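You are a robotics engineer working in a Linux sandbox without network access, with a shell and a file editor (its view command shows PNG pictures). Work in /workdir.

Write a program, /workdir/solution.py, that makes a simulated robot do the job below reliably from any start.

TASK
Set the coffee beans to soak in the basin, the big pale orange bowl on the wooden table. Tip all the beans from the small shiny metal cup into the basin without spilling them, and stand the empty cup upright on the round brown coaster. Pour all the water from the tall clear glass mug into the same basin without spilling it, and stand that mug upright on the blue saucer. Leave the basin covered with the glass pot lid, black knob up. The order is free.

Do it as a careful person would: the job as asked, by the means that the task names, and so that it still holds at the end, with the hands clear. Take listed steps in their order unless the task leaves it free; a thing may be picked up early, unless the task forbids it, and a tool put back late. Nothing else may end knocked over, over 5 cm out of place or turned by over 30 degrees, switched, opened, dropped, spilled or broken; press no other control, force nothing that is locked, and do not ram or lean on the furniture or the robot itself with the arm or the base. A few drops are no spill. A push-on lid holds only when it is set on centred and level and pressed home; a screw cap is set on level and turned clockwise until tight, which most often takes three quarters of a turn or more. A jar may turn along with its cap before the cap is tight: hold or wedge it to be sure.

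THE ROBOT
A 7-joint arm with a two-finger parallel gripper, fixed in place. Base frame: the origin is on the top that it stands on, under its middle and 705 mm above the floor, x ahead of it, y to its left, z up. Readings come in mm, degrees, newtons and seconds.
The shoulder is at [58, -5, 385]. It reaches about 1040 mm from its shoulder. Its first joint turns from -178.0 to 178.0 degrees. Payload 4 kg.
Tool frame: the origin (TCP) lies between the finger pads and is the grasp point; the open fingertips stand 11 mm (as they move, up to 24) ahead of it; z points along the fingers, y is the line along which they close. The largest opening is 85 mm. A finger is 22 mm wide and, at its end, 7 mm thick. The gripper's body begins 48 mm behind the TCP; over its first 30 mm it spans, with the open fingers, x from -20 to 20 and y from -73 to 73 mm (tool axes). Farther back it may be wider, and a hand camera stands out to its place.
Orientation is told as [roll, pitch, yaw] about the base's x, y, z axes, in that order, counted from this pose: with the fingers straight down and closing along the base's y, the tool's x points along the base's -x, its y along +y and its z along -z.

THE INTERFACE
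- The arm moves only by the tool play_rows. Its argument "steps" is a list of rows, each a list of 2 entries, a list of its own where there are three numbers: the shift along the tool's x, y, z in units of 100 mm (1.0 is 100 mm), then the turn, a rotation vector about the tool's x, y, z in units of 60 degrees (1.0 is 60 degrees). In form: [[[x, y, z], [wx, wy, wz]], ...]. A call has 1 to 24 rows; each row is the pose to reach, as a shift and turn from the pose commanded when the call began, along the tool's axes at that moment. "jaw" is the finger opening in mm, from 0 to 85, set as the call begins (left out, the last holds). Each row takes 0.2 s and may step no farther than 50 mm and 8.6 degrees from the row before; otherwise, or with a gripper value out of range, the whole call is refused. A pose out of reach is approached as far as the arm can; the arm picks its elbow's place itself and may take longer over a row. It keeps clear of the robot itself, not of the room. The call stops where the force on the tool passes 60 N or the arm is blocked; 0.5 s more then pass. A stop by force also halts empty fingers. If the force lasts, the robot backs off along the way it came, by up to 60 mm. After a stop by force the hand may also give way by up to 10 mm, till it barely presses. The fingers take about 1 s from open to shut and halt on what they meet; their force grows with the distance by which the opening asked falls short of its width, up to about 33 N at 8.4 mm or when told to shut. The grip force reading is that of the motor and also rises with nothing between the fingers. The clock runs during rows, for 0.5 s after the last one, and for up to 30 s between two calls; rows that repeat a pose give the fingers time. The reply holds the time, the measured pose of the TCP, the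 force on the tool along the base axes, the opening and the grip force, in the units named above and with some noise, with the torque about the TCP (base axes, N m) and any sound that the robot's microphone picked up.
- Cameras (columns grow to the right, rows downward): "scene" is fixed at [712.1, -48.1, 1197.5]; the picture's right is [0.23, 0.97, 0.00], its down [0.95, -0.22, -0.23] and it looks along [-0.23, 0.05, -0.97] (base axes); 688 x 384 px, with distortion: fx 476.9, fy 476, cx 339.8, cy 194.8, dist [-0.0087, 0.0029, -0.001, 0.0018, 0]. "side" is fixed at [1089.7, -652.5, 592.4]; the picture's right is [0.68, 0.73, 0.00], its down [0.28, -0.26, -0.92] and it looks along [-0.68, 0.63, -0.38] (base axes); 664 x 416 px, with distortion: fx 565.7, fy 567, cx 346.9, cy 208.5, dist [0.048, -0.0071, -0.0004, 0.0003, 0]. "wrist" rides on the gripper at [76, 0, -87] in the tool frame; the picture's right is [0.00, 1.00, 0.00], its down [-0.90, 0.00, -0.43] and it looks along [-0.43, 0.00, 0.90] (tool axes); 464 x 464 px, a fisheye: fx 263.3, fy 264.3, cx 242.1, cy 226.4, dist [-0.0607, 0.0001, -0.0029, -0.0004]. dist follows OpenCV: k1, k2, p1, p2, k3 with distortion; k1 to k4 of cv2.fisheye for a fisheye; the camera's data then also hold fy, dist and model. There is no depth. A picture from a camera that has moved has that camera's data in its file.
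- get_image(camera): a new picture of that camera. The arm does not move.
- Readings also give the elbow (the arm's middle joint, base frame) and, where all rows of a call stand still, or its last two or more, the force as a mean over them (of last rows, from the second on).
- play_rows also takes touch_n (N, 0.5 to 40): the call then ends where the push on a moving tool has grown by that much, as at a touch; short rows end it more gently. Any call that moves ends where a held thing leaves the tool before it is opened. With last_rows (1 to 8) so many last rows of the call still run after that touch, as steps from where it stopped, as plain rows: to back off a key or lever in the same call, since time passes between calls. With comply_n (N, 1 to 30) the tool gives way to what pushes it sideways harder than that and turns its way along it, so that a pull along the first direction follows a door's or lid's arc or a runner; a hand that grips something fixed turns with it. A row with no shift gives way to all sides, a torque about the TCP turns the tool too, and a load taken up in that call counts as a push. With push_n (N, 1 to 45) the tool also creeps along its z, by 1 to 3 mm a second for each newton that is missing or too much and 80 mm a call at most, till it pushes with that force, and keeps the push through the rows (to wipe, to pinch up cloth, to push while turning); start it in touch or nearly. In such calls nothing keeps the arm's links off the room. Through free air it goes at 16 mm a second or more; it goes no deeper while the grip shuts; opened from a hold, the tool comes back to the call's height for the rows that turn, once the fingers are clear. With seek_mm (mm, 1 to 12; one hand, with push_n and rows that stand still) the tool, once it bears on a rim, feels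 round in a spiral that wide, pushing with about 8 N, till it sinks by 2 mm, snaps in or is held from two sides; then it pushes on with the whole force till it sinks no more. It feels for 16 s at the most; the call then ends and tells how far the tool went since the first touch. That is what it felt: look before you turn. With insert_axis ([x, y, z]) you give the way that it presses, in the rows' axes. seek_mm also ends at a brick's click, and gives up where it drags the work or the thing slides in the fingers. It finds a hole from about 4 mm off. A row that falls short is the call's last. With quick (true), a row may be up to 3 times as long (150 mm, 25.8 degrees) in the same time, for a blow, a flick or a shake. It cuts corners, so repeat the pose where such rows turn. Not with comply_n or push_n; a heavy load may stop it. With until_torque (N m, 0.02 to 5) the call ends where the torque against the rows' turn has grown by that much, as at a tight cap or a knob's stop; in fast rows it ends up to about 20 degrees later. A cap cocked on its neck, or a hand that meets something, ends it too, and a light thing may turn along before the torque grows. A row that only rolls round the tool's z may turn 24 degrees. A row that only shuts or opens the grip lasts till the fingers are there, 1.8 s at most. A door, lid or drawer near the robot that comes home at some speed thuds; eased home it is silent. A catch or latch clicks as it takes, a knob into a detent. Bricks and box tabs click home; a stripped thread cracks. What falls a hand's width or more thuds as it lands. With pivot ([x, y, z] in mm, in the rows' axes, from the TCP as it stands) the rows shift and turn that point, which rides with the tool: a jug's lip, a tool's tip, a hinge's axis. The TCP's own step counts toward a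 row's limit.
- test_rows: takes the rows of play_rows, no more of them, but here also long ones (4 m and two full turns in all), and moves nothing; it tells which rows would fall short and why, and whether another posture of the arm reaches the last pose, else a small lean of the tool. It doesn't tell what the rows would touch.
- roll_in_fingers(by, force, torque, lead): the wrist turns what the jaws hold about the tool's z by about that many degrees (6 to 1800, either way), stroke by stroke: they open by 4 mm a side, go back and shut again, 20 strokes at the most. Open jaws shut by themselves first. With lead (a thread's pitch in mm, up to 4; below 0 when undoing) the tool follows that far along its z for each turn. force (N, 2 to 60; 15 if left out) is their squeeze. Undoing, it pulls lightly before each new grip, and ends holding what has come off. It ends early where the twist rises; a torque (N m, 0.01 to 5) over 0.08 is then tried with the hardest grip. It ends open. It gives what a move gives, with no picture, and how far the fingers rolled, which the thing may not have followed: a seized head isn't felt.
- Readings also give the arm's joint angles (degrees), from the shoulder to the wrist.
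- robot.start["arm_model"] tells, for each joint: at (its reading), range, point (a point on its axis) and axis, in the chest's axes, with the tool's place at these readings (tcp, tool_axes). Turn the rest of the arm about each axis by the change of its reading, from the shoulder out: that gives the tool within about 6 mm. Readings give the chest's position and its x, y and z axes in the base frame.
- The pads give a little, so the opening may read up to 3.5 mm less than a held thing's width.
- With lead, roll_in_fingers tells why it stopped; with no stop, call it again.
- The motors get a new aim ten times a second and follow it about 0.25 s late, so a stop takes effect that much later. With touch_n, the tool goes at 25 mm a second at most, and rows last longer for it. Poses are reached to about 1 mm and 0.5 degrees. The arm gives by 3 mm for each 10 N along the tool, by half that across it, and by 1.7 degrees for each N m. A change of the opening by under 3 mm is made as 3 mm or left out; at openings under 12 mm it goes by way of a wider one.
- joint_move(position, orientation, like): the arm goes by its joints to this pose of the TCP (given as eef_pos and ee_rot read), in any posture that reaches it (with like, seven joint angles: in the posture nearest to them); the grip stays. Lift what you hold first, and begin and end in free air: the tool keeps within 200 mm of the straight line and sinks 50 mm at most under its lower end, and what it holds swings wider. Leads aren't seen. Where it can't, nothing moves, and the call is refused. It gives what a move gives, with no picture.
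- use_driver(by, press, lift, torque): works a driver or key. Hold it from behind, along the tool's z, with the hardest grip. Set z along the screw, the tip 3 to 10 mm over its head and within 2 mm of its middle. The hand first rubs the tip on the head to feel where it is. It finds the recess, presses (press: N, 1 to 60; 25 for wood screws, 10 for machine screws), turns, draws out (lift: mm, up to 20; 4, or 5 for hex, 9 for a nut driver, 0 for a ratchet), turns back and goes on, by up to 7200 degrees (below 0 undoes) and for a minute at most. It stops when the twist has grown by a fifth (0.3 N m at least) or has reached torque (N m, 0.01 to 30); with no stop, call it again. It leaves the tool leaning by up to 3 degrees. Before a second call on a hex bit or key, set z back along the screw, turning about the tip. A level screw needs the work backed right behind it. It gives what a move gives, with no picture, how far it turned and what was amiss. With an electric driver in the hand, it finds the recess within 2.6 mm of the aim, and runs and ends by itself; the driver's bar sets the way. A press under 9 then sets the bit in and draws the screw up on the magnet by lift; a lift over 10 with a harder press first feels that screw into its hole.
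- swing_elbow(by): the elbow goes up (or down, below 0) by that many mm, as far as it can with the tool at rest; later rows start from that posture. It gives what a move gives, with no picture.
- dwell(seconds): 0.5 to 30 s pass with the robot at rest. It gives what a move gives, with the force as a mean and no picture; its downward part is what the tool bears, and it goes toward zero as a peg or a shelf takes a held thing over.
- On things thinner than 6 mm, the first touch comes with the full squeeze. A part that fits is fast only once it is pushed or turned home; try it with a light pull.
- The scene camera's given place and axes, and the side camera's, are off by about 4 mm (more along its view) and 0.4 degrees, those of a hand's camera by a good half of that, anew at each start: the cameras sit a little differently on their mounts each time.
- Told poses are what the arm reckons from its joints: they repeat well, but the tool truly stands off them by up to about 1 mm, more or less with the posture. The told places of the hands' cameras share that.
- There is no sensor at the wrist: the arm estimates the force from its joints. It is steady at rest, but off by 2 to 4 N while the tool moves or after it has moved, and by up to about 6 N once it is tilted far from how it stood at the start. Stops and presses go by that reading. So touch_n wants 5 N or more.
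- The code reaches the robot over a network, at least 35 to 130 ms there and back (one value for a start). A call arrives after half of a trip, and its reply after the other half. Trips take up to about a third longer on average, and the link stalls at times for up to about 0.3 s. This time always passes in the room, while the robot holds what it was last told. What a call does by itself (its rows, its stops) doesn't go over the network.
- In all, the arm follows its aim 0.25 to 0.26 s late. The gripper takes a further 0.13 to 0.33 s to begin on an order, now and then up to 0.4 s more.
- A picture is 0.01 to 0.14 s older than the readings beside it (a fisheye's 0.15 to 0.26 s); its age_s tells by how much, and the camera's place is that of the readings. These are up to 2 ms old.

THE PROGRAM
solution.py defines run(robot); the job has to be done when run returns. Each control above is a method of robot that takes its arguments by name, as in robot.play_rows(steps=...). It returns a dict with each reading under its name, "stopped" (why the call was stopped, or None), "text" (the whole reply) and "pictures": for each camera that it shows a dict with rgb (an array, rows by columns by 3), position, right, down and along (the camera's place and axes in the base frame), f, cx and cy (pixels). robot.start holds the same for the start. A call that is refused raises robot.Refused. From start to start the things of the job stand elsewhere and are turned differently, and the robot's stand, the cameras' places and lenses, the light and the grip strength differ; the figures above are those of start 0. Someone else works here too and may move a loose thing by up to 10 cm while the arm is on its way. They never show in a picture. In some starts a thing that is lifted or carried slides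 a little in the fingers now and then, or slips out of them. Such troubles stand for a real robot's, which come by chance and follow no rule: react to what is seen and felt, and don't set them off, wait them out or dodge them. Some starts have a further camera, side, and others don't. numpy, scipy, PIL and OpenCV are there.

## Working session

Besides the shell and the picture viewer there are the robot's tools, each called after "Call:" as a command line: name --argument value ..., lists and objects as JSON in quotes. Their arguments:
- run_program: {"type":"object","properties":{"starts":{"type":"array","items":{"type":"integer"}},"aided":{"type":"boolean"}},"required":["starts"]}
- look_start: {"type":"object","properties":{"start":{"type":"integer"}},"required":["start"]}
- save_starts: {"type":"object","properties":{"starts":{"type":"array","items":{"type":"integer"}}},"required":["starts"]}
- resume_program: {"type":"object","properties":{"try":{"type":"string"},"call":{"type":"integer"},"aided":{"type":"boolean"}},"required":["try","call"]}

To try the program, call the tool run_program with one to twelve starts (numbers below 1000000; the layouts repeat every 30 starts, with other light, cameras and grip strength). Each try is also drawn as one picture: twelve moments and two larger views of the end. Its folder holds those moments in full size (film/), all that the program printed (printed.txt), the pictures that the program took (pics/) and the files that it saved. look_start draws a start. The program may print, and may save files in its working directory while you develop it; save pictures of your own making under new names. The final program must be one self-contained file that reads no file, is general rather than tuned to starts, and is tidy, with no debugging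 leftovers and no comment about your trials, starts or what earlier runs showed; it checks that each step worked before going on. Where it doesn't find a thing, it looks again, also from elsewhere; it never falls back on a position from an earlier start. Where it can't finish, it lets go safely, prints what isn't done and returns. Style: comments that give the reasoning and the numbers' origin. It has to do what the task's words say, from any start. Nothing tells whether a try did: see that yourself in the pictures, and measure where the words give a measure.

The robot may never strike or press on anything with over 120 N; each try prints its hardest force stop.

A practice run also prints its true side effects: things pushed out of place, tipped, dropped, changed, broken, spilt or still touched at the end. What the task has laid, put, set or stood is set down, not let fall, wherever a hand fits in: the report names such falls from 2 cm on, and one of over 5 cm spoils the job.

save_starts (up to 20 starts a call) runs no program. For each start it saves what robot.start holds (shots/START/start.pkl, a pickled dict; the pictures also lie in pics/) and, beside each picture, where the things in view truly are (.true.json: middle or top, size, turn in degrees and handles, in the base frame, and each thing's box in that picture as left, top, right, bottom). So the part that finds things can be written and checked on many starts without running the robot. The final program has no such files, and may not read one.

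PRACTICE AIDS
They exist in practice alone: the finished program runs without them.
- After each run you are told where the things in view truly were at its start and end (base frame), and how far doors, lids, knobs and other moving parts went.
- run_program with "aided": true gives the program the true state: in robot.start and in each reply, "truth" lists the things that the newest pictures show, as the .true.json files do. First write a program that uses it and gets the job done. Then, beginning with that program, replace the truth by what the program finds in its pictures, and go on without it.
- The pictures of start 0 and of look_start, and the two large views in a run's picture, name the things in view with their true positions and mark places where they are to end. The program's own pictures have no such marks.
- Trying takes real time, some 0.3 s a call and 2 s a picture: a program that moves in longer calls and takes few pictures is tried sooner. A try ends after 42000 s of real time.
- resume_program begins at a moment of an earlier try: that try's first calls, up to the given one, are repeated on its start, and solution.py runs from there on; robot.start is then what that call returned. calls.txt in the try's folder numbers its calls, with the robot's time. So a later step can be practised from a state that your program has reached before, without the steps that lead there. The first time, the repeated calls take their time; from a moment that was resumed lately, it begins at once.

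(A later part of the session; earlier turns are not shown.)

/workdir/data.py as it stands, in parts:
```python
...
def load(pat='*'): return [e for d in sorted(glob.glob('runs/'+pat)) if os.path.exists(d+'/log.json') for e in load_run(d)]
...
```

```bash
cd /workdir && cat src/40_vision.py src/50_survey.py; cat t24.py data.py t25.py t16.py build.sh
```

```text
# ----------------------------------------------------------------------------------------------
# Seeing. Everything in the job is round and of known size, so a picture is redrawn as a map of a
# level plane, where a thing's outline at that height is a true circle, and searched for circles.
# ----------------------------------------------------------------------------------------------

def ball_points(balls):
    """Points on the surfaces of balls (x, y, z, radius): array[ball, point, 3]."""
    ways = np.array([w for w in itertools.product((-1, 0, 1), repeat=3) if any(w)], float)
    ways /= np.linalg.norm(ways, axis=1, keepdims=True)
    balls = np.asarray(balls, float)
    return balls[:, None, :3] + balls[:, None, 3:] * ways


def box_points(x, y, z):
    return np.array(list(itertools.product(*(np.linspace(*span, 5) for span in (x, y, z)))))


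def cylinder_points(xy, radius, heights):
    return np.vstack([at_height(xy, z) + radius * heading(np.arange(0, 360, 10)) for z in heights])


def gripper_parts(gap):
    """Convex parts of the gripper as the wrist camera sees it, as points in the tool frame."""
    half = gap / 2
    ahead = 13 * np.sqrt(max(1 - (gap / 85) ** 2, 0))  # closing fingers also move forward
    parts = [box_points((-20, 20), (-24, 24), (-100, -59))]
    pad = box_points((-12, 12), (half - 1, half + 12), (-28 + ahead, 14 + ahead))
    knuckle = box_points((-19, 19), (half - 1, half + 28), (-52 + ahead, -37 + ahead))
    root = box_points((-19, 19), (6, 70), (-95, -84))
    for mirror in ([1, 1, 1], [1, -1, 1]):
        parts += [pad * mirror, np.vstack([knuckle, root]) * mirror]
    return parts


def logarithm(rgb):
    """In logarithms, brightness and colour cast are mere offsets; 25 tames the dark's noise."""
    return np.log(rgb.astype(np.float32) + 25)


def edges(log, faint):
    """Direction of the edge at each pixel as a doubled angle, in full from `faint` on.

    Doubling makes light and dark edges alike, as a glass rim is both by turns.
    """
    smooth = cv2.GaussianBlur(log, (0, 0), 0.7)
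    gx, gy = (cv2.Sobel(smooth, -1, *order) / 8 for order in ((1, 0), (0, 1)))
    # Differences in hue count double: wood grain is mostly one of brightness.
    gx, gy = (2 * g - g.mean(-1, keepdims=True) for g in (gx, gy))
    xx, yy, xy = (cv2.GaussianBlur((a * b).mean(-1), (0, 0), 0.7)
                  for a, b in ((gx, gx), (gy, gy), (gx, gy)))
    power = xx + yy + faint**2
    return (xx - yy) / power, 2 * xy / power


class Picture:
    def __init__(self, data, shift=(0, 0, 0)):
        self.rgb, self.lens = np.ascontiguousarray(data["rgb"], np.uint8), data
        self.position = np.array(data["position"], float) + shift
        self.axes = np.array([data["right"], data["down"], data["along"]], float)
        self.fisheye = data.get("model") == "fisheye"
        self.clear = np.ones(self.rgb.shape[:2], np.uint8)  # 0 where something hides the table
        if self.fisheye:  # its corners are black beyond about 250 pixels from the middle
            v, u = np.indices(self.clear.shape)
            self.clear[np.hypot(u - data["cx"], v - data["cy"]) > 0.95 * data["f"]] = 0

    def project(self, points):
        """Pixels of points in the base frame; far outside the picture if behind the camera."""
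        q = (np.asarray(points, float) - self.position) @ self.axes.T
        lens, d = self.lens, np.r_[self.lens.get("dist", []), np.zeros(5)]
        if self.fisheye:
            r = np.hypot(q[..., 0], q[..., 1]) + 1e-9
            theta = np.minimum(np.arctan2(r, q[..., 2]), 1.3)
            t = theta**2
            scale = theta * (1 + t * (d[0] + t * (d[1] + t * (d[2] + t * d[3])))) / r
            x, y = q[..., 0] * scale, q[..., 1] * scale
        else:
            x, y = (q[..., i] / np.maximum(q[..., 2], 1) for i in (0, 1))
            r2 = np.minimum(x * x + y * y, 3)
            scale = 1 + r2 * (d[0] + r2 * (d[1] + r2 * d[4]))
            tx, ty = np.clip(x, -2, 2), np.clip(y, -2, 2)
            x = x * scale + 2 * d[2] * tx * ty + d[3] * (r2 + 2 * tx * tx)
            y = y * scale + 2 * d[3] * tx * ty + d[2] * (r2 + 2 * ty * ty)
        pixels = [lens["f"] * x + lens["cx"], lens.get("fy", lens["f"]) * y + lens["cy"]]
        return np.clip(np.stack(pixels, -1), -2e4, 2e4).astype(np.float32)

    def hide(self, parts):
        """Leave out what these convex parts, each given by points, cover in the picture."""
        for points in parts:
            hull = cv2.convexHull(self.project(points).round().astype(np.int32))
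            cv2.fillConvexPoly(self.clear, hull, 0)

    def sample(self, points):
        """Colours at an array[rows, columns, 3] of points, and whether each is in clear view."""
        uv = self.project(points)
        colours = cv2.remap(self.rgb, uv, None, cv2.INTER_CUBIC, borderMode=cv2.BORDER_REPLICATE)
        return colours, cv2.remap(self.clear, uv, None, cv2.INTER_NEAREST) > 0

    def grain(self, point):
        """Size of a pixel at this point, in mm."""
        return np.linalg.norm(point - self.position) / self.lens["f"]


class Map:
    """A square of the level plane at height z, with `cell` mm to a pixel."""

    def __init__(self, picture, middle, half, z, cell):
        n = int(np.ceil(half / cell))
        self.cell, self.origin = cell, np.asarray(middle[:2], float) - n * cell
        y, x = np.indices((2 * n + 1, 2 * n + 1)) * cell
        self.xy = self.origin + np.stack([x, y], -1)
        rgb, clear = picture.sample(np.dstack([self.xy, np.full(x.shape, z)]))
        self.clear = ndimage.binary_erosion(clear, iterations=2).astype(np.float32)
        self.log = logarithm(rgb)
        red, green, blue = np.moveaxis(self.log, -1, 0)
        self.light, self.blue = self.log.mean(-1), blue - red
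        self.green = green - (red + blue) / 2

    def read(self, values, xy):
        pixels = ((xy - self.origin) / self.cell).astype(np.float32)
        return cv2.remap(values, pixels, None, cv2.INTER_LINEAR)

    def correlate(self, values, kernel):
        return cv2.filter2D(values * self.clear, -1, kernel.astype(np.float32),
                            borderType=cv2.BORDER_CONSTANT)

    def polar(self, radius):
        n = int(radius / self.cell) + 4
        y, x = (np.indices((2 * n + 1, 2 * n + 1)) - n) * self.cell
        return np.hypot(x, y), np.arctan2(y, x)

    def mean(self, values, inner, outer):
        """Mean of the values over a band round each pixel."""
        r, _ = self.polar(outer)
        band = (r >= inner) & (r <= outer)
        return self.correlate(values, band) / np.maximum(self.correlate(np.float32(1), band), 1)

    def circle(self, radius, width, faint=0.015):
        """How well a circle round each pixel runs along edges (up to 1), and how much is in view.

        Straight grain adds as much as it takes away round a circle, so bare wood scores about 0.
        """
        r, angle = self.polar(radius + 2 * width)
        ring = np.exp(-0.5 * ((r - radius) / max(width, 0.6 * self.cell)) ** 2)
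        ring /= ring.sum()
        c, s = edges(self.log, faint)
        seen = self.correlate(np.float32(1), ring)
        total = (self.correlate(c, ring * np.cos(2 * angle))
                 + self.correlate(s, ring * np.sin(2 * angle)))
        return total / np.maximum(seen, 0.5), seen

    def oblong(self, length, width, angles):
        """For each angle, how well an oblong with stripes along it fits round each pixel."""
        r, direction = self.polar(np.hypot(length, width) / 2 + 4)
        c, s = edges(self.log, 0.015)
        scores = []
        for a in np.radians(angles):
            u, v = np.abs(r * np.cos(direction - a)), np.abs(r * np.sin(direction - a))
            across = c * np.float32(np.cos(2 * a)) + s * np.float32(np.sin(2 * a))
            ends = np.exp(-0.5 * ((u - length / 2) / 2) ** 2) * (v < width / 2 - 6)
            sides = np.exp(-0.5 * ((v - width / 2) / 2) ** 2) * (u < length / 2 - 4)
            inside = (u < length / 2 - 4) & (v < width / 2)
            fits = [self.correlate(sign * across, part / part.sum())
                    for sign, part in ((1, ends), (-1, sides), (-1, inside))]
            scores.append(np.cbrt(np.maximum(fits, 0).prod(0)))
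        return np.array(scores)

    def peaks(self, score, count, apart=40):
        """The highest peaks as (score, xy), each placed between pixels by a parabola."""
        score, found = score.copy(), []
        for _ in range(count):
            row, col = np.unravel_index(score[1:-1, 1:-1].argmax(), np.subtract(score.shape, 2))
            patch = score[row:row + 3, col:col + 3]
            shift = [np.clip((c - a) / max(4 * b - 2 * a - 2 * c, 1e-9), -0.5, 0.5)
                     for a, b, c in (patch[1], patch[:, 1])]
            xy = self.xy[row + 1, col + 1] + self.cell * np.array(shift)
            found.append((float(patch[1, 1]), xy))
            score[np.linalg.norm(self.xy - xy, axis=-1) < apart] = -1
        return found


# ----------------------------------------------------------------------------------------------
# Knowing where things are. The fixed camera finds them to within about 25 mm; before anything is
# touched or poured into, the wrist camera measures its place to within about 4.
# ----------------------------------------------------------------------------------------------

LIKELY, SURE = 0.4, 0.7  # search scores: worth a closer look, and beyond doubt
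NEARBY = 125  # a thing is first sought this far round its last place, as it may be moved by 100
REACH = 1040
SLACK = 30  # a plan holds for a thing that proves to stand up to this far from where it was thought


class Survey:
    def __init__(self, robot):
        self.robot = robot
        self.where = {}  # name -> the middle of the thing's foot
        self.planner = Planner(Kinematics(robot.start), self.where)
        self.arm = Arm(robot, self.planner)
        self.base = at_height(self.planner.kin.shoulder, 0)
        self.missing = set(SIZE)  # to be sought all over the table
        self.unsure = set()  # to be confirmed from high above before the hand goes low
        self.rough = set()  # placed by the scene camera alone
        self.refuted = []  # (name, place) where a look from above found nothing
        self.given_up = []  # a thing's name for each whole search that did not find it
        self.handle = None  # azimuth of the mug's handle
        self.mouth = []  # if the cup lies on its side, the azimuths that its mouth may point to
        self.held = None  # the Grip on what is in the hand
        self.emptied = set()
        # Corrections to the cameras' told places, in the base frame and in the tool frame.
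        self.scene_shift, self.wrist_shift = np.zeros(3), np.zeros(3)

    def wrist_picture(self):
        arm, data = self.arm, self.robot.get_image(camera="wrist")["pictures"]["wrist"]
        picture = Picture(data, arm.R @ self.wrist_shift)
        parts = gripper_parts(arm.gap)
        if self.held and self.held.name == "cup":
            parts.append(self.held.in_tool(cylinder_points((0, 0), 35, (0, 72))))
        picture.hide(arm.p + part @ arm.R.T for part in parts)
        return picture

    def scene_picture(self):
        data = self.robot.get_image(camera="scene")["pictures"]["scene"]
        picture = Picture(data, self.scene_shift)
        tcp, tool, joints, _ = (a[0] for a in self.planner.kin.forward(self.arm.q[None]))
        hand = ball_points(np.c_[place_balls(HAND, tcp, tool), HAND[:, 3] + 6])
        links = [at_height(joints[0], PLATE_TOP), *joints[[1, 3, 5]]]
        links = ball_points(np.c_[links, np.full(4, LINK_RADIUS + 7)])
        picture.hide([*hand, *(np.vstack(links[i:i + 2]) for i in range(3)),
                      cylinder_points(POSTS[0], 36, (PLATE_TOP, 1000))])
        return picture

    def standing(self):
        """The things that are known to stand on the table or on one another."""
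        return sorted(self.where.keys() - self.missing - {self.held and self.held.name})

    def search(self, name, picture, middle, reach=NEARBY, mark=None):
        """The best match within reach of a place, as (score, place)."""
        search = Search(picture, middle, reach + SIZE[name][0] + 22, whole=reach > NEARBY)
        m, score = getattr(search, mark or ("empty_" + name if name in self.emptied else name))()
        score[(distance(m.xy, middle) > reach) | (distance(m.xy, self.base) > REACH)] = 0
        for other in self.standing():
            place = self.where[other]
            on_top = TARGET.get(other) == name and place[2] > 0
            if other not in (name, TARGET.get(name)) and not on_top:  # two things share no place
                score[distance(m.xy, place) < SIZE[name][0] + SIZE[other][0] - 30] = 0
        if name in self.missing:
            for place in (place for other, place in self.refuted if other == name):
                score[distance(m.xy, place) < 40] *= 0.5
        best, xy = m.peaks(score, 1)[0]
        return best, at_height(xy, middle[2])

    def locate(self, name, picture):
        """Measure a thing's place in a wrist picture; tells whether the thing is there."""
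        score, place = self.search(name, picture, self.where[name])
        if name == "cup" and name in self.emptied and self.locate_fallen_cup(picture, score):
            return True
        near = distance(place, self.where[name]) < SLACK
        least = LIKELY if near else SURE
        if name == "mug":  # wood or other glass can pass for it; from above it scores about 0.85
            least = 0.6 if name in self.emptied else 0.74
        if score < least:
            return False
        place = refine(picture, name, place)
        if name == "cup" and name in self.rough and near and not self.scene_shift.any():
            # The scene camera's error is much the same all over the table, and the cup shows best.
            self.scene_shift = place - self.where[name]
            for other in self.rough:
                self.where[other] = self.where[other] + self.scene_shift
        self.where[name] = place
        self.rough.discard(name)
        return True

    def locate_fallen_cup(self, picture, upright_score):
        """Tells whether the cup lies on its side; it then scores about 0.7, standing up to 0.5."""
        score, place = self.search("cup", picture, self.where["cup"], mark="fallen_cup")
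        if score < max(upright_score, 0.55):
            self.mouth = []
            return False
        self.where["cup"], axis = fallen_cup_pose(picture, at_height(place, 0))
        self.mouth = [end + wrap(2 * (axis - end)) / 2 for end in self.mouth or (axis, axis + 180)]
        return True

    def lost(self, name):
        self.missing.add(name)
        return Setback(f"the {name} is not where it was")

    def moved(self, name):
        if name == "mug":  # its handle may point another way now
            self.unsure.add(name)
        return Setback(f"the {name} has been moved")

    def notice_moves(self, picture):
        """Follow what the scene camera plainly shows elsewhere; the empty mug is too faint."""
        for name in self.standing():
            if name != "mug" or name not in self.emptied:
                score, place = self.search(name, picture, self.where[name])
                plain = score > (0.5 if name == "mug" else SURE)
                if plain and distance(place, self.where[name]) > 40:  # beyond this camera's error
                    self.where[name] = place
                    self.rough.add(name)
                    self.unsure.add(name)

    def seek_missing(self, picture, middle, reach, least_score):
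        """The plainest things come first, as they rule out places for the others."""
        for name in ("saucer", "lid", "cup", "basin", "coaster", "mug"):
            if name in self.missing:
                matches = [self.search(name, picture, middle, reach)]
                if name in self.where and self.where[name][2] > 0:  # it may still be on its target
                    matches.append(self.search(name, picture, self.where[name]))
                if name == "cup" and name in self.emptied:
                    matches.append(self.search(name, picture, middle, reach, "fallen_cup"))
                score, place = max(matches, key=lambda match: match[0])
                if score > least_score * (0.62 if name == "mug" else 1):  # glass shows faintly
                    self.where[name] = place
                    self.missing.discard(name)
                    if not picture.fisheye:
                        self.rough.add(name)
                    if name == "mug" or name in self.emptied or score < SURE:
                        self.unsure.add(name)

    def views(self):
        """Ever more laborious looks, as the arguments of seek_missing."""
        arm, pictures = self.arm, [self.scene_picture()]
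        self.notice_moves(pictures[0])
        yield pictures[0], self.base, REACH, SURE
        for angle in (45, -90):  # the arm may hide a thing, so it swings aside, high over all
            arm.rise(CLUTTER_TOP + 100)
            turns = turn(UP, np.linspace(0, angle, 10))
            way = Path(self.base + turns @ (arm.p - self.base), turns @ arm.R)
            load = ([self.held.name], self.held.balls()) if self.held else ()
            if np.isfinite(self.planner.follow(arm.q, way, *load)[1][0]):
                arm.go(way)
                pictures.append(self.scene_picture())
                yield pictures[-1], self.base, REACH, SURE
        for picture in 2 * pictures:
            yield picture, self.base, REACH, LIKELY
        table = azimuth(np.mean([pictures[0].position, *self.where.values()], 0) - self.base)
        for angle, reach in itertools.product((0, 35, 70, -35, -70), (380, 720)):
            spot = self.base + reach * heading(table + angle)
            if not self.held and self.hover(spot):
                yield self.wrist_picture(), spot, 300, SURE

    def survey(self, needed):
        """Bring all places up to date, and go on looking till the needed things are found."""
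        for view in self.views():
            self.seek_missing(*view)
            if not self.held:
                for name in sorted(self.unsure & needed - self.missing):
                    self.inspect(name)
            if not self.missing & needed:
                return
            if all(self.given_up.count(name) >= 3 for name in self.missing & needed):
                break  # after three whole searches in vain, a glance has to do
        self.given_up += self.missing & needed
        raise Setback("not found: " + ", ".join(sorted(self.missing)))

    def hover(self, place):
        """Put the wrist camera high over a place, if the arm can."""
        options = self.planner.overviews(place, self.arm.q)
        return any(self.arm.travel(posture) for _, posture in options)

    def inspect(self, name):
        """Confirm or refute a thing from high above, and see which way the mug's handle points."""
        for _ in range(2):
            place = self.where[name]
            if not self.hover(place):
                break
            picture = self.wrist_picture()
            if not self.locate(name, picture):
                break
            if distance(place, self.where[name]) < 45:  # else the view is too slanting
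                if name == "mug":
                    self.handle = handle_direction(picture, self.where[name], self.handle)
                self.unsure.discard(name)
                return
        self.unsure.discard(name)
        self.missing.add(name)
        self.refuted.append((name, self.where[name]))
from data import *
def wr(d,n):
    f=glob.glob(d+'/pics/%03d_wrist.png'%n)[0]; j=json.load(open(f[:-4]+'.json')); j['rgb']=cv2.imread(f)[...,::-1]
    y=np.array(j['right']); dn=np.array(j['down']); al=np.array(j['along'])
    C=np.array([[0,1,0],[-.9,0,-.43],[-.43,0,.9]]); R=Rotation.from_matrix(np.array([y,dn,al]).T@C).as_matrix()
    p=np.array(j['position'])-R@CAMERA
    return j,p,R
def draw(im,pic,p,R,g,col):
    for r in (36,39):
        uv=pic.project(p+g.in_tool(cylinder_points((0,0),r,[SIZE[g.name][1]]))@R.T)
        for u in uv: cv2.circle(im,tuple((u*2).round().astype(int)),2,col,-1)
if __name__=='__main__':
  d='runs/021_start452'
  j,p,R=wr(d,15 if glob.glob(d+'/pics/015_wrist.png') else int(sorted(glob.glob(d+'/pics/*wrist.png'))[4].split('/')[-1][:3]))
  print([ (f.split('/')[-1][:3],round(json.load(open(f[:-4]+'.json'))['position'][2])) for f in sorted(glob.glob(d+'/pics/*wrist.png'))[:8]])
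  for f in sorted(glob.glob(d+'/pics/*wrist.png'))[:8]:
    j,p,R=wr(d,int(f.split('/')[-1][:3]))
    if abs(p[2]-42)<3:
        dip=np.degrees(np.arcsin(-R[2,2])); shift=-fit_rim(Picture(j),Path(p,R),Grip('cup',round(dip),42),8)[:3]; print('shift',shift,dip)
  g=Grip('mug',18,76); ims=[]
  for n in (71,79,88):
    j,p,R=wr(d,n); pic=Picture(j,R@shift); print(n,p.round(1),'dip',np.degrees(np.arcsin(-R[2,2])).round(1))
    im=cv2.resize(np.ascontiguousarray(j['rgb'][...,::-1]),None,fx=2,fy=2,interpolation=cv2.INTER_CUBIC)
    draw(im,pic,p,R,Grip('mug',18,76),(0,255,0))
    r=fit_rim(pic,Path(p,R),g,2); g=g.after_slide(r[:3],r[3]*(abs(r[3])>5)); print(r,g,'from nominal',fit_rim(pic,Path(p,R),Grip('mug',18,76),2))
    draw(im,pic,p,R,g,(0,0,255)); ims.append(im[100:700,100:850])
  cv2.imwrite('v/t.png',np.hstack(ims[:2]))
import sys,glob,time,pickle,json,os
exec(''.join(open(f).read() for f in sorted(glob.glob('src/*.py'))))
from mont import mont
np.set_printoptions(precision=1,suppress=True,linewidth=170)
def load_run(d):
    L=json.load(open(d+'/log.json')); fs=sorted(f for f in glob.glob(d+'/pics/*.png') if not f.split('/')[-1].startswith('000'))
    out=[]; k=0
    for e in L:
        while k<len(fs):
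            j=json.load(open(fs[k][:-4]+'.json')); k+=1
            if fs[k-1].endswith(e['cam']+'.png') and np.allclose(j['position'],e['pos'],atol=.11): e['file']=fs[k-1]; e['lens']=j; e['run']=d.split('/')[-1]; e['p']=np.array(e['p']); e['R']=np.array(e['R']); out.append(e); break
    return out
def load(pat='*'): return [e for d in sorted(glob.glob('runs/'+pat)) if os.path.exists(d+'/log.json') for e in load_run(d)]
def true(e,n):
    t=e['truth'][n]; c=np.array(t['centre'],float)
    if n=='mug': c=c-19.5*heading(t['yaw'])
    return at_height(c,t['foot_top_z'][0])
def grip(e): return Grip(*e['held']) if e['held'] else None
def raw(e): d=dict(e['lens']); d['rgb']=cv2.imread(e['file'])[...,::-1]; return d
def picture(e,err=True,hide_cup=True):
    d=raw(e)
    if e['cam']=='scene': return Picture(d)
    pic=Picture(d,e['R']@e['shift']*err if 'shift' in e else -e['err']*e['R'][:,1]*err); parts=gripper_parts(e['gap']); g=grip(e)
    if g and g.name=='cup' and hide_cup: parts.append(g.in_tool(cylinder_points((0,0),35,(0,72))))
    pic.hide(e['p']+part@e['R'].T for part in parts); return pic
def tag(e): return e['run'][1:3]+'/'+e['run'].split('start')[1]+':'+str(e['n'])
def show(es,cols=4,fn=None,size=348):
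    ims=[]
    for e in es:
        im=fn(e) if fn else cv2.imread(e['file']); im=np.ascontiguousarray(im)
        im=cv2.resize(im,(size,int(size*im.shape[0]/im.shape[1])),interpolation=cv2.INTER_AREA if im.shape[1]>size else cv2.INTER_CUBIC)
        cv2.putText(im,tag(e),(3,14),0,.5,(0,255,255),1); ims.append(im)
    cv2.imwrite('v/t.png',mont(ims,cols,ims[0].shape[1],ims[0].shape[0]))
from t24 import *
import inspect
src=open('src/45_things.py').read(); a=src.index('def fit_rim'); b=src.index('def beans_left')
exec(src[a:b].replace('def fit_rim','def fit_dbg').replace("        best = poses[np.argsort(-score)[:keep]]\n","        best = poses[np.argsort(-score)[:keep]]; LOG.append((best-nominal,np.sort(score)[::-1][:keep]))\n"))
d='runs/021_start452'; rng=np.random.default_rng(0)
j,p,R=wr(d,71); shift=np.array([2.6,-1.4,-2.3]); bad=None
for k in range(10):
    LOG=[]; s=shift+rng.normal(0,.6,3); R2=R@turn([0,1,0],rng.normal(0,.4))
    r=fit_dbg(Picture(j,R@s),Path(p,R2),Grip('mug',18,76),2); print(r,'%.3f'%LOG[-1][1][0],'| coarse',LOG[0][0][0],'%.3f'%LOG[0][1][0],LOG[0][0][-1],'%.3f'%LOG[0][1][-1])
    if abs(r[3])>10: bad=(s,R2,r)
if bad:
    s,R2,r=bad; im=cv2.resize(np.ascontiguousarray(j['rgb'][...,::-1]),None,fx=2,fy=2,interpolation=cv2.INTER_CUBIC)
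    g=Grip('mug',18,76).after_slide(r[:3],r[3]); print(g); draw(im,Picture(j,R@s),p,R2,g,(0,0,255)); cv2.imwrite('v/t.png',im)
import sys,glob,json,re
exec(open('solution.py').read())
from mont import mont
# end places as reported
batch=sys.argv[1]; ims=[]
for d in sorted(glob.glob(f'runs/{batch}_*'))[int(sys.argv[2]):int(sys.argv[3])]:
    fs=sorted(glob.glob(d+'/pics/*wrist.png')); L=[json.load(open(f[:-4]+'.json')) for f in fs]
    z=np.array([l['position'][2] for l in L])
    cup=[i for i in range(len(L)) if abs(z[i]-256)<5 and L[i]['along'][2]<-.9]
    sel=[fs[cup[-1] if len(cup)==1 else cup[min(1,len(cup)-1)]] if cup else fs[0],fs[-2],fs[-1]]
    for f in sel:
        im=cv2.imread(f)[60:340,100:380]; im=cv2.resize(im,(300,300),interpolation=cv2.INTER_CUBIC); cv2.putText(im,d.split('start')[1]+' '+f.split('/')[-1][:3],(3,14),0,.5,(0,255,255),1); ims.append(im)
cv2.imwrite('v/t.png',mont(ims,6,300,300))
#!/bin/sh
cd /workdir; if [ "$1" = dev ]; then cat src/*.py dev/harness.py > solution.py; else cat src/*.py > solution.py; fi; python3 -m py_compile solution.py && wc -l solution.py
```

```bash
cd /workdir && cat > t27.py <<'E'
from t24 import *
C=pickle.load(open('v/c0.pkl','rb'))+pickle.load(open('v/c1.pkl','rb'))
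e=C[0][0]; print({k:(v if k not in('truth','lens') else '...') for k,v in e.items()}); print(e['truth']['mug'])
E
python3 t27.py; cat dev/harness.py; grep -l "fit_rim" t*.py
```

```text
{'n': 61, 'cam': 'wrist', 'who': ['wrist_picture', 'check_grip', 'errand'], 'p': array([ 878.9, -121. ,  121.9]), 'R': array([[ 0.2, -0.8,  0.6],
       [-0.2, -0.6, -0.7],
       [ 1. , -0. , -0.3]]), 'q': [3.9, 84.6, -16.1, 49.6, -70.6, -65.0, 51.3], 'gap': 78.0, 'held': ['mug', 18.0, 92.0, -60.0, 0.0], 'emptied': ['cup'], 'shift': [-2.25, -0.6, 1.1499999999999986], 'sshift': [10.568320885300636, -9.643831178545952, 0.0], 'truth': '...', 'seen': ['cup', 'basin', 'coaster', 'mug', 'saucer', 'lid'], 'where': {'saucer': [541.397299912572, -465.5503297244311, 0.0], 'lid': [350.5214782029391, -143.95147378194338, 0.0], 'cup': [250.26019741836024, 384.7122223274772, 6.0], 'basin': [628.401315150359, 4.448704213783602, 0.0], 'coaster': [251.60780578871822, 385.67428121691034, 0.0], 'mug': [879.0612840503801, -121.44410023811072, 0.0]}, 'pos': [841.3, -74.4, 222.3], 'file': 'runs/013_start35/pics/080_wrist.png', 'lens': '...', 'run': '013_start35'}
{'name': 'glass mug', 'centre': [872.0, -139.0, 105.0], 'size': [117.0, 78.0, 150.0], 'yaw': -113.0, 'tilt': 0, 'foot_top_z': [30.0, 180.0], 'handles': [[852.0, -186.0, 115.0]]}


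# ---- development harness (not part of the final program) ----
import json, time, sys, pickle
np.set_printoptions(precision=1, suppress=True, linewidth=200)
NM={'cup of coffee beans':'cup','popcorn bowl':'basin','cork coaster':'coaster','glass mug':'mug','saucer':'saucer','glass pot lid':'lid'}
class Proxy:
    def __init__(s, robot):
        s.r=robot; s.start=robot.start; s.Refused=robot.Refused; s.T={}; s.job=None; s.n=0; s.t=0; s.rel=None; s.pics=[]; s.take(robot.start,'start')
    def place(s,n):
        t=s.T[n]; c=np.array(t['centre'],float)
        if n=='mug': c=c-19.5*heading(t['yaw'])
        return at_height(c,t['foot_top_z'][0])
    def take(s,o,what):
        for t in o.get('truth') or []:
            n=NM.get(t['name'])
            if not n: continue
            old=s.T.get(n); s.T[n]=t
            held=s.job and s.job.held and s.job.held.name==n
            if old and not held and (np.abs(np.subtract(old['centre'],t['centre'])).max()>2 or abs(old['tilt']-t['tilt'])>1):
                print(f'    [{s.n}] TRUTH {n} moved during {what}',old['centre'],'->',t['centre'],'yaw',old['yaw'],t['yaw'],'tilt',t['tilt'])
    def __getattr__(s,k):
        f=getattr(s.r,k)
        def g(**a):
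            o=f(**a); s.n+=1; s.take(o,k); who=[sys._getframe(i).f_code.co_name for i in (1,2,3)]
            if 't' in o: s.t=o['t']
            if k=='get_image':
                j=s.job; s.pics.append(dict(n=s.n,cam=a['camera'],who=who,p=j.arm.p.tolist(),R=j.arm.R.tolist(),q=j.arm.q.tolist(),gap=j.arm.gap,held=j.held and [j.held.name,float(j.held.dip),float(j.held.height),j.held.handle,float(j.held.ahead)],emptied=sorted(j.emptied),shift=j.wrist_shift.tolist(),sshift=j.scene_shift.tolist(),truth=dict(s.T),seen=[NM[t['name']] for t in o.get('truth') or [] if t['name'] in NM],where={k:v.tolist() for k,v in j.where.items()},pos=list(map(float,o['pictures'][a['camera']]['position']))))
                json.dump(s.pics,open('log.json','w'))
            elif 'eef_pos' in o:
                x=''; j=s.job
                if j.held and j.held.name in s.T and any(NM.get(t['name'])==j.held.name for t in o.get('truth') or []):
                    R=Rotation.from_euler('xyz',o['ee_rot'],degrees=True).as_matrix()@FINGERS_DOWN; A=R@hand_axes(0,j.taken.dip).T
                    t=s.T[j.held.name]; rel=(np.array(t['centre'])-o['eef_pos'])@A
                    x=f" rel {rel} tilt {t['tilt']} / {np.degrees(np.arccos(A[2,2])):.0f}"
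                snd=o.get('sound') or o.get('sounds') or ''
                print(f"    [{s.n}] {o['t']:.1f} {k[:5]} {who[2] if who[1] in ('go','travel','joint_leg') else who[1]} {np.array(o['eef_pos'])} F{np.array(o['contact_force'])} gap {o['finger_gap']} {o['grip_force']}{x} {(o['stopped'] or '')[:90]} {snd}")
            return o
        return g
_init=Job.__init__
def _i(self,robot): _init(self,robot); robot.job=self
Job.__init__=_i
_search=Survey.search
def _s(self,name,picture,middle,reach=NEARBY,mark=None):
    sc,pl=_search(self,name,picture,middle,reach,mark); who=[sys._getframe(i).f_code.co_name for i in (1,2)]; P=self.robot
    if who[0]!='notice_moves' or distance(pl,middle)>25 and sc>.45:
        print(f'  search {name} {who[0]} {who[1]} score {sc:.2f} off {(pl-middle)[:2]}',('err %s'%(pl-P.place(name))[:2]) if name in P.T else pl[:2])
    return sc,pl
Survey.search=_s
_hd=handle_direction
def handle_direction(picture,place,expected=None):
    h=_hd(picture,place,expected); T=PROXY.T
    print('  handle',h,'expected',expected,'err %.0f'%wrap(h-T['mug']['yaw']) if 'mug' in T else ''); return h
_fr=fit_rim
def fit_rim(*a):
    r=_fr(*a); print('  fit',r,'dip %.0f height %.0f ahead %.0f'%(a[2].dip,a[2].height,a[2].ahead)); return r
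_g=Job.grasp
def _gg(self,options):
    print('  GRASP',[(round(float(o[0]),1),o[1].name,o[1].dip,o[1].height,o[1].handle,round(float(o[2])))+tuple(o[4:]) for o in options[:2]]); o=_g(self,options); print('  shifts',self.wrist_shift,self.scene_shift); return o
Job.grasp=_gg
_run=run
def run(robot):
    global PROXY
    PROXY=Proxy(robot); t=time.time(); _run(PROXY)
    print('END sim',PROXY.t,'calls',PROXY.n,'real',round(time.time()-t),'cpu',round(time.process_time()))
t11.py
t13.py
t24.py
t25.py
```

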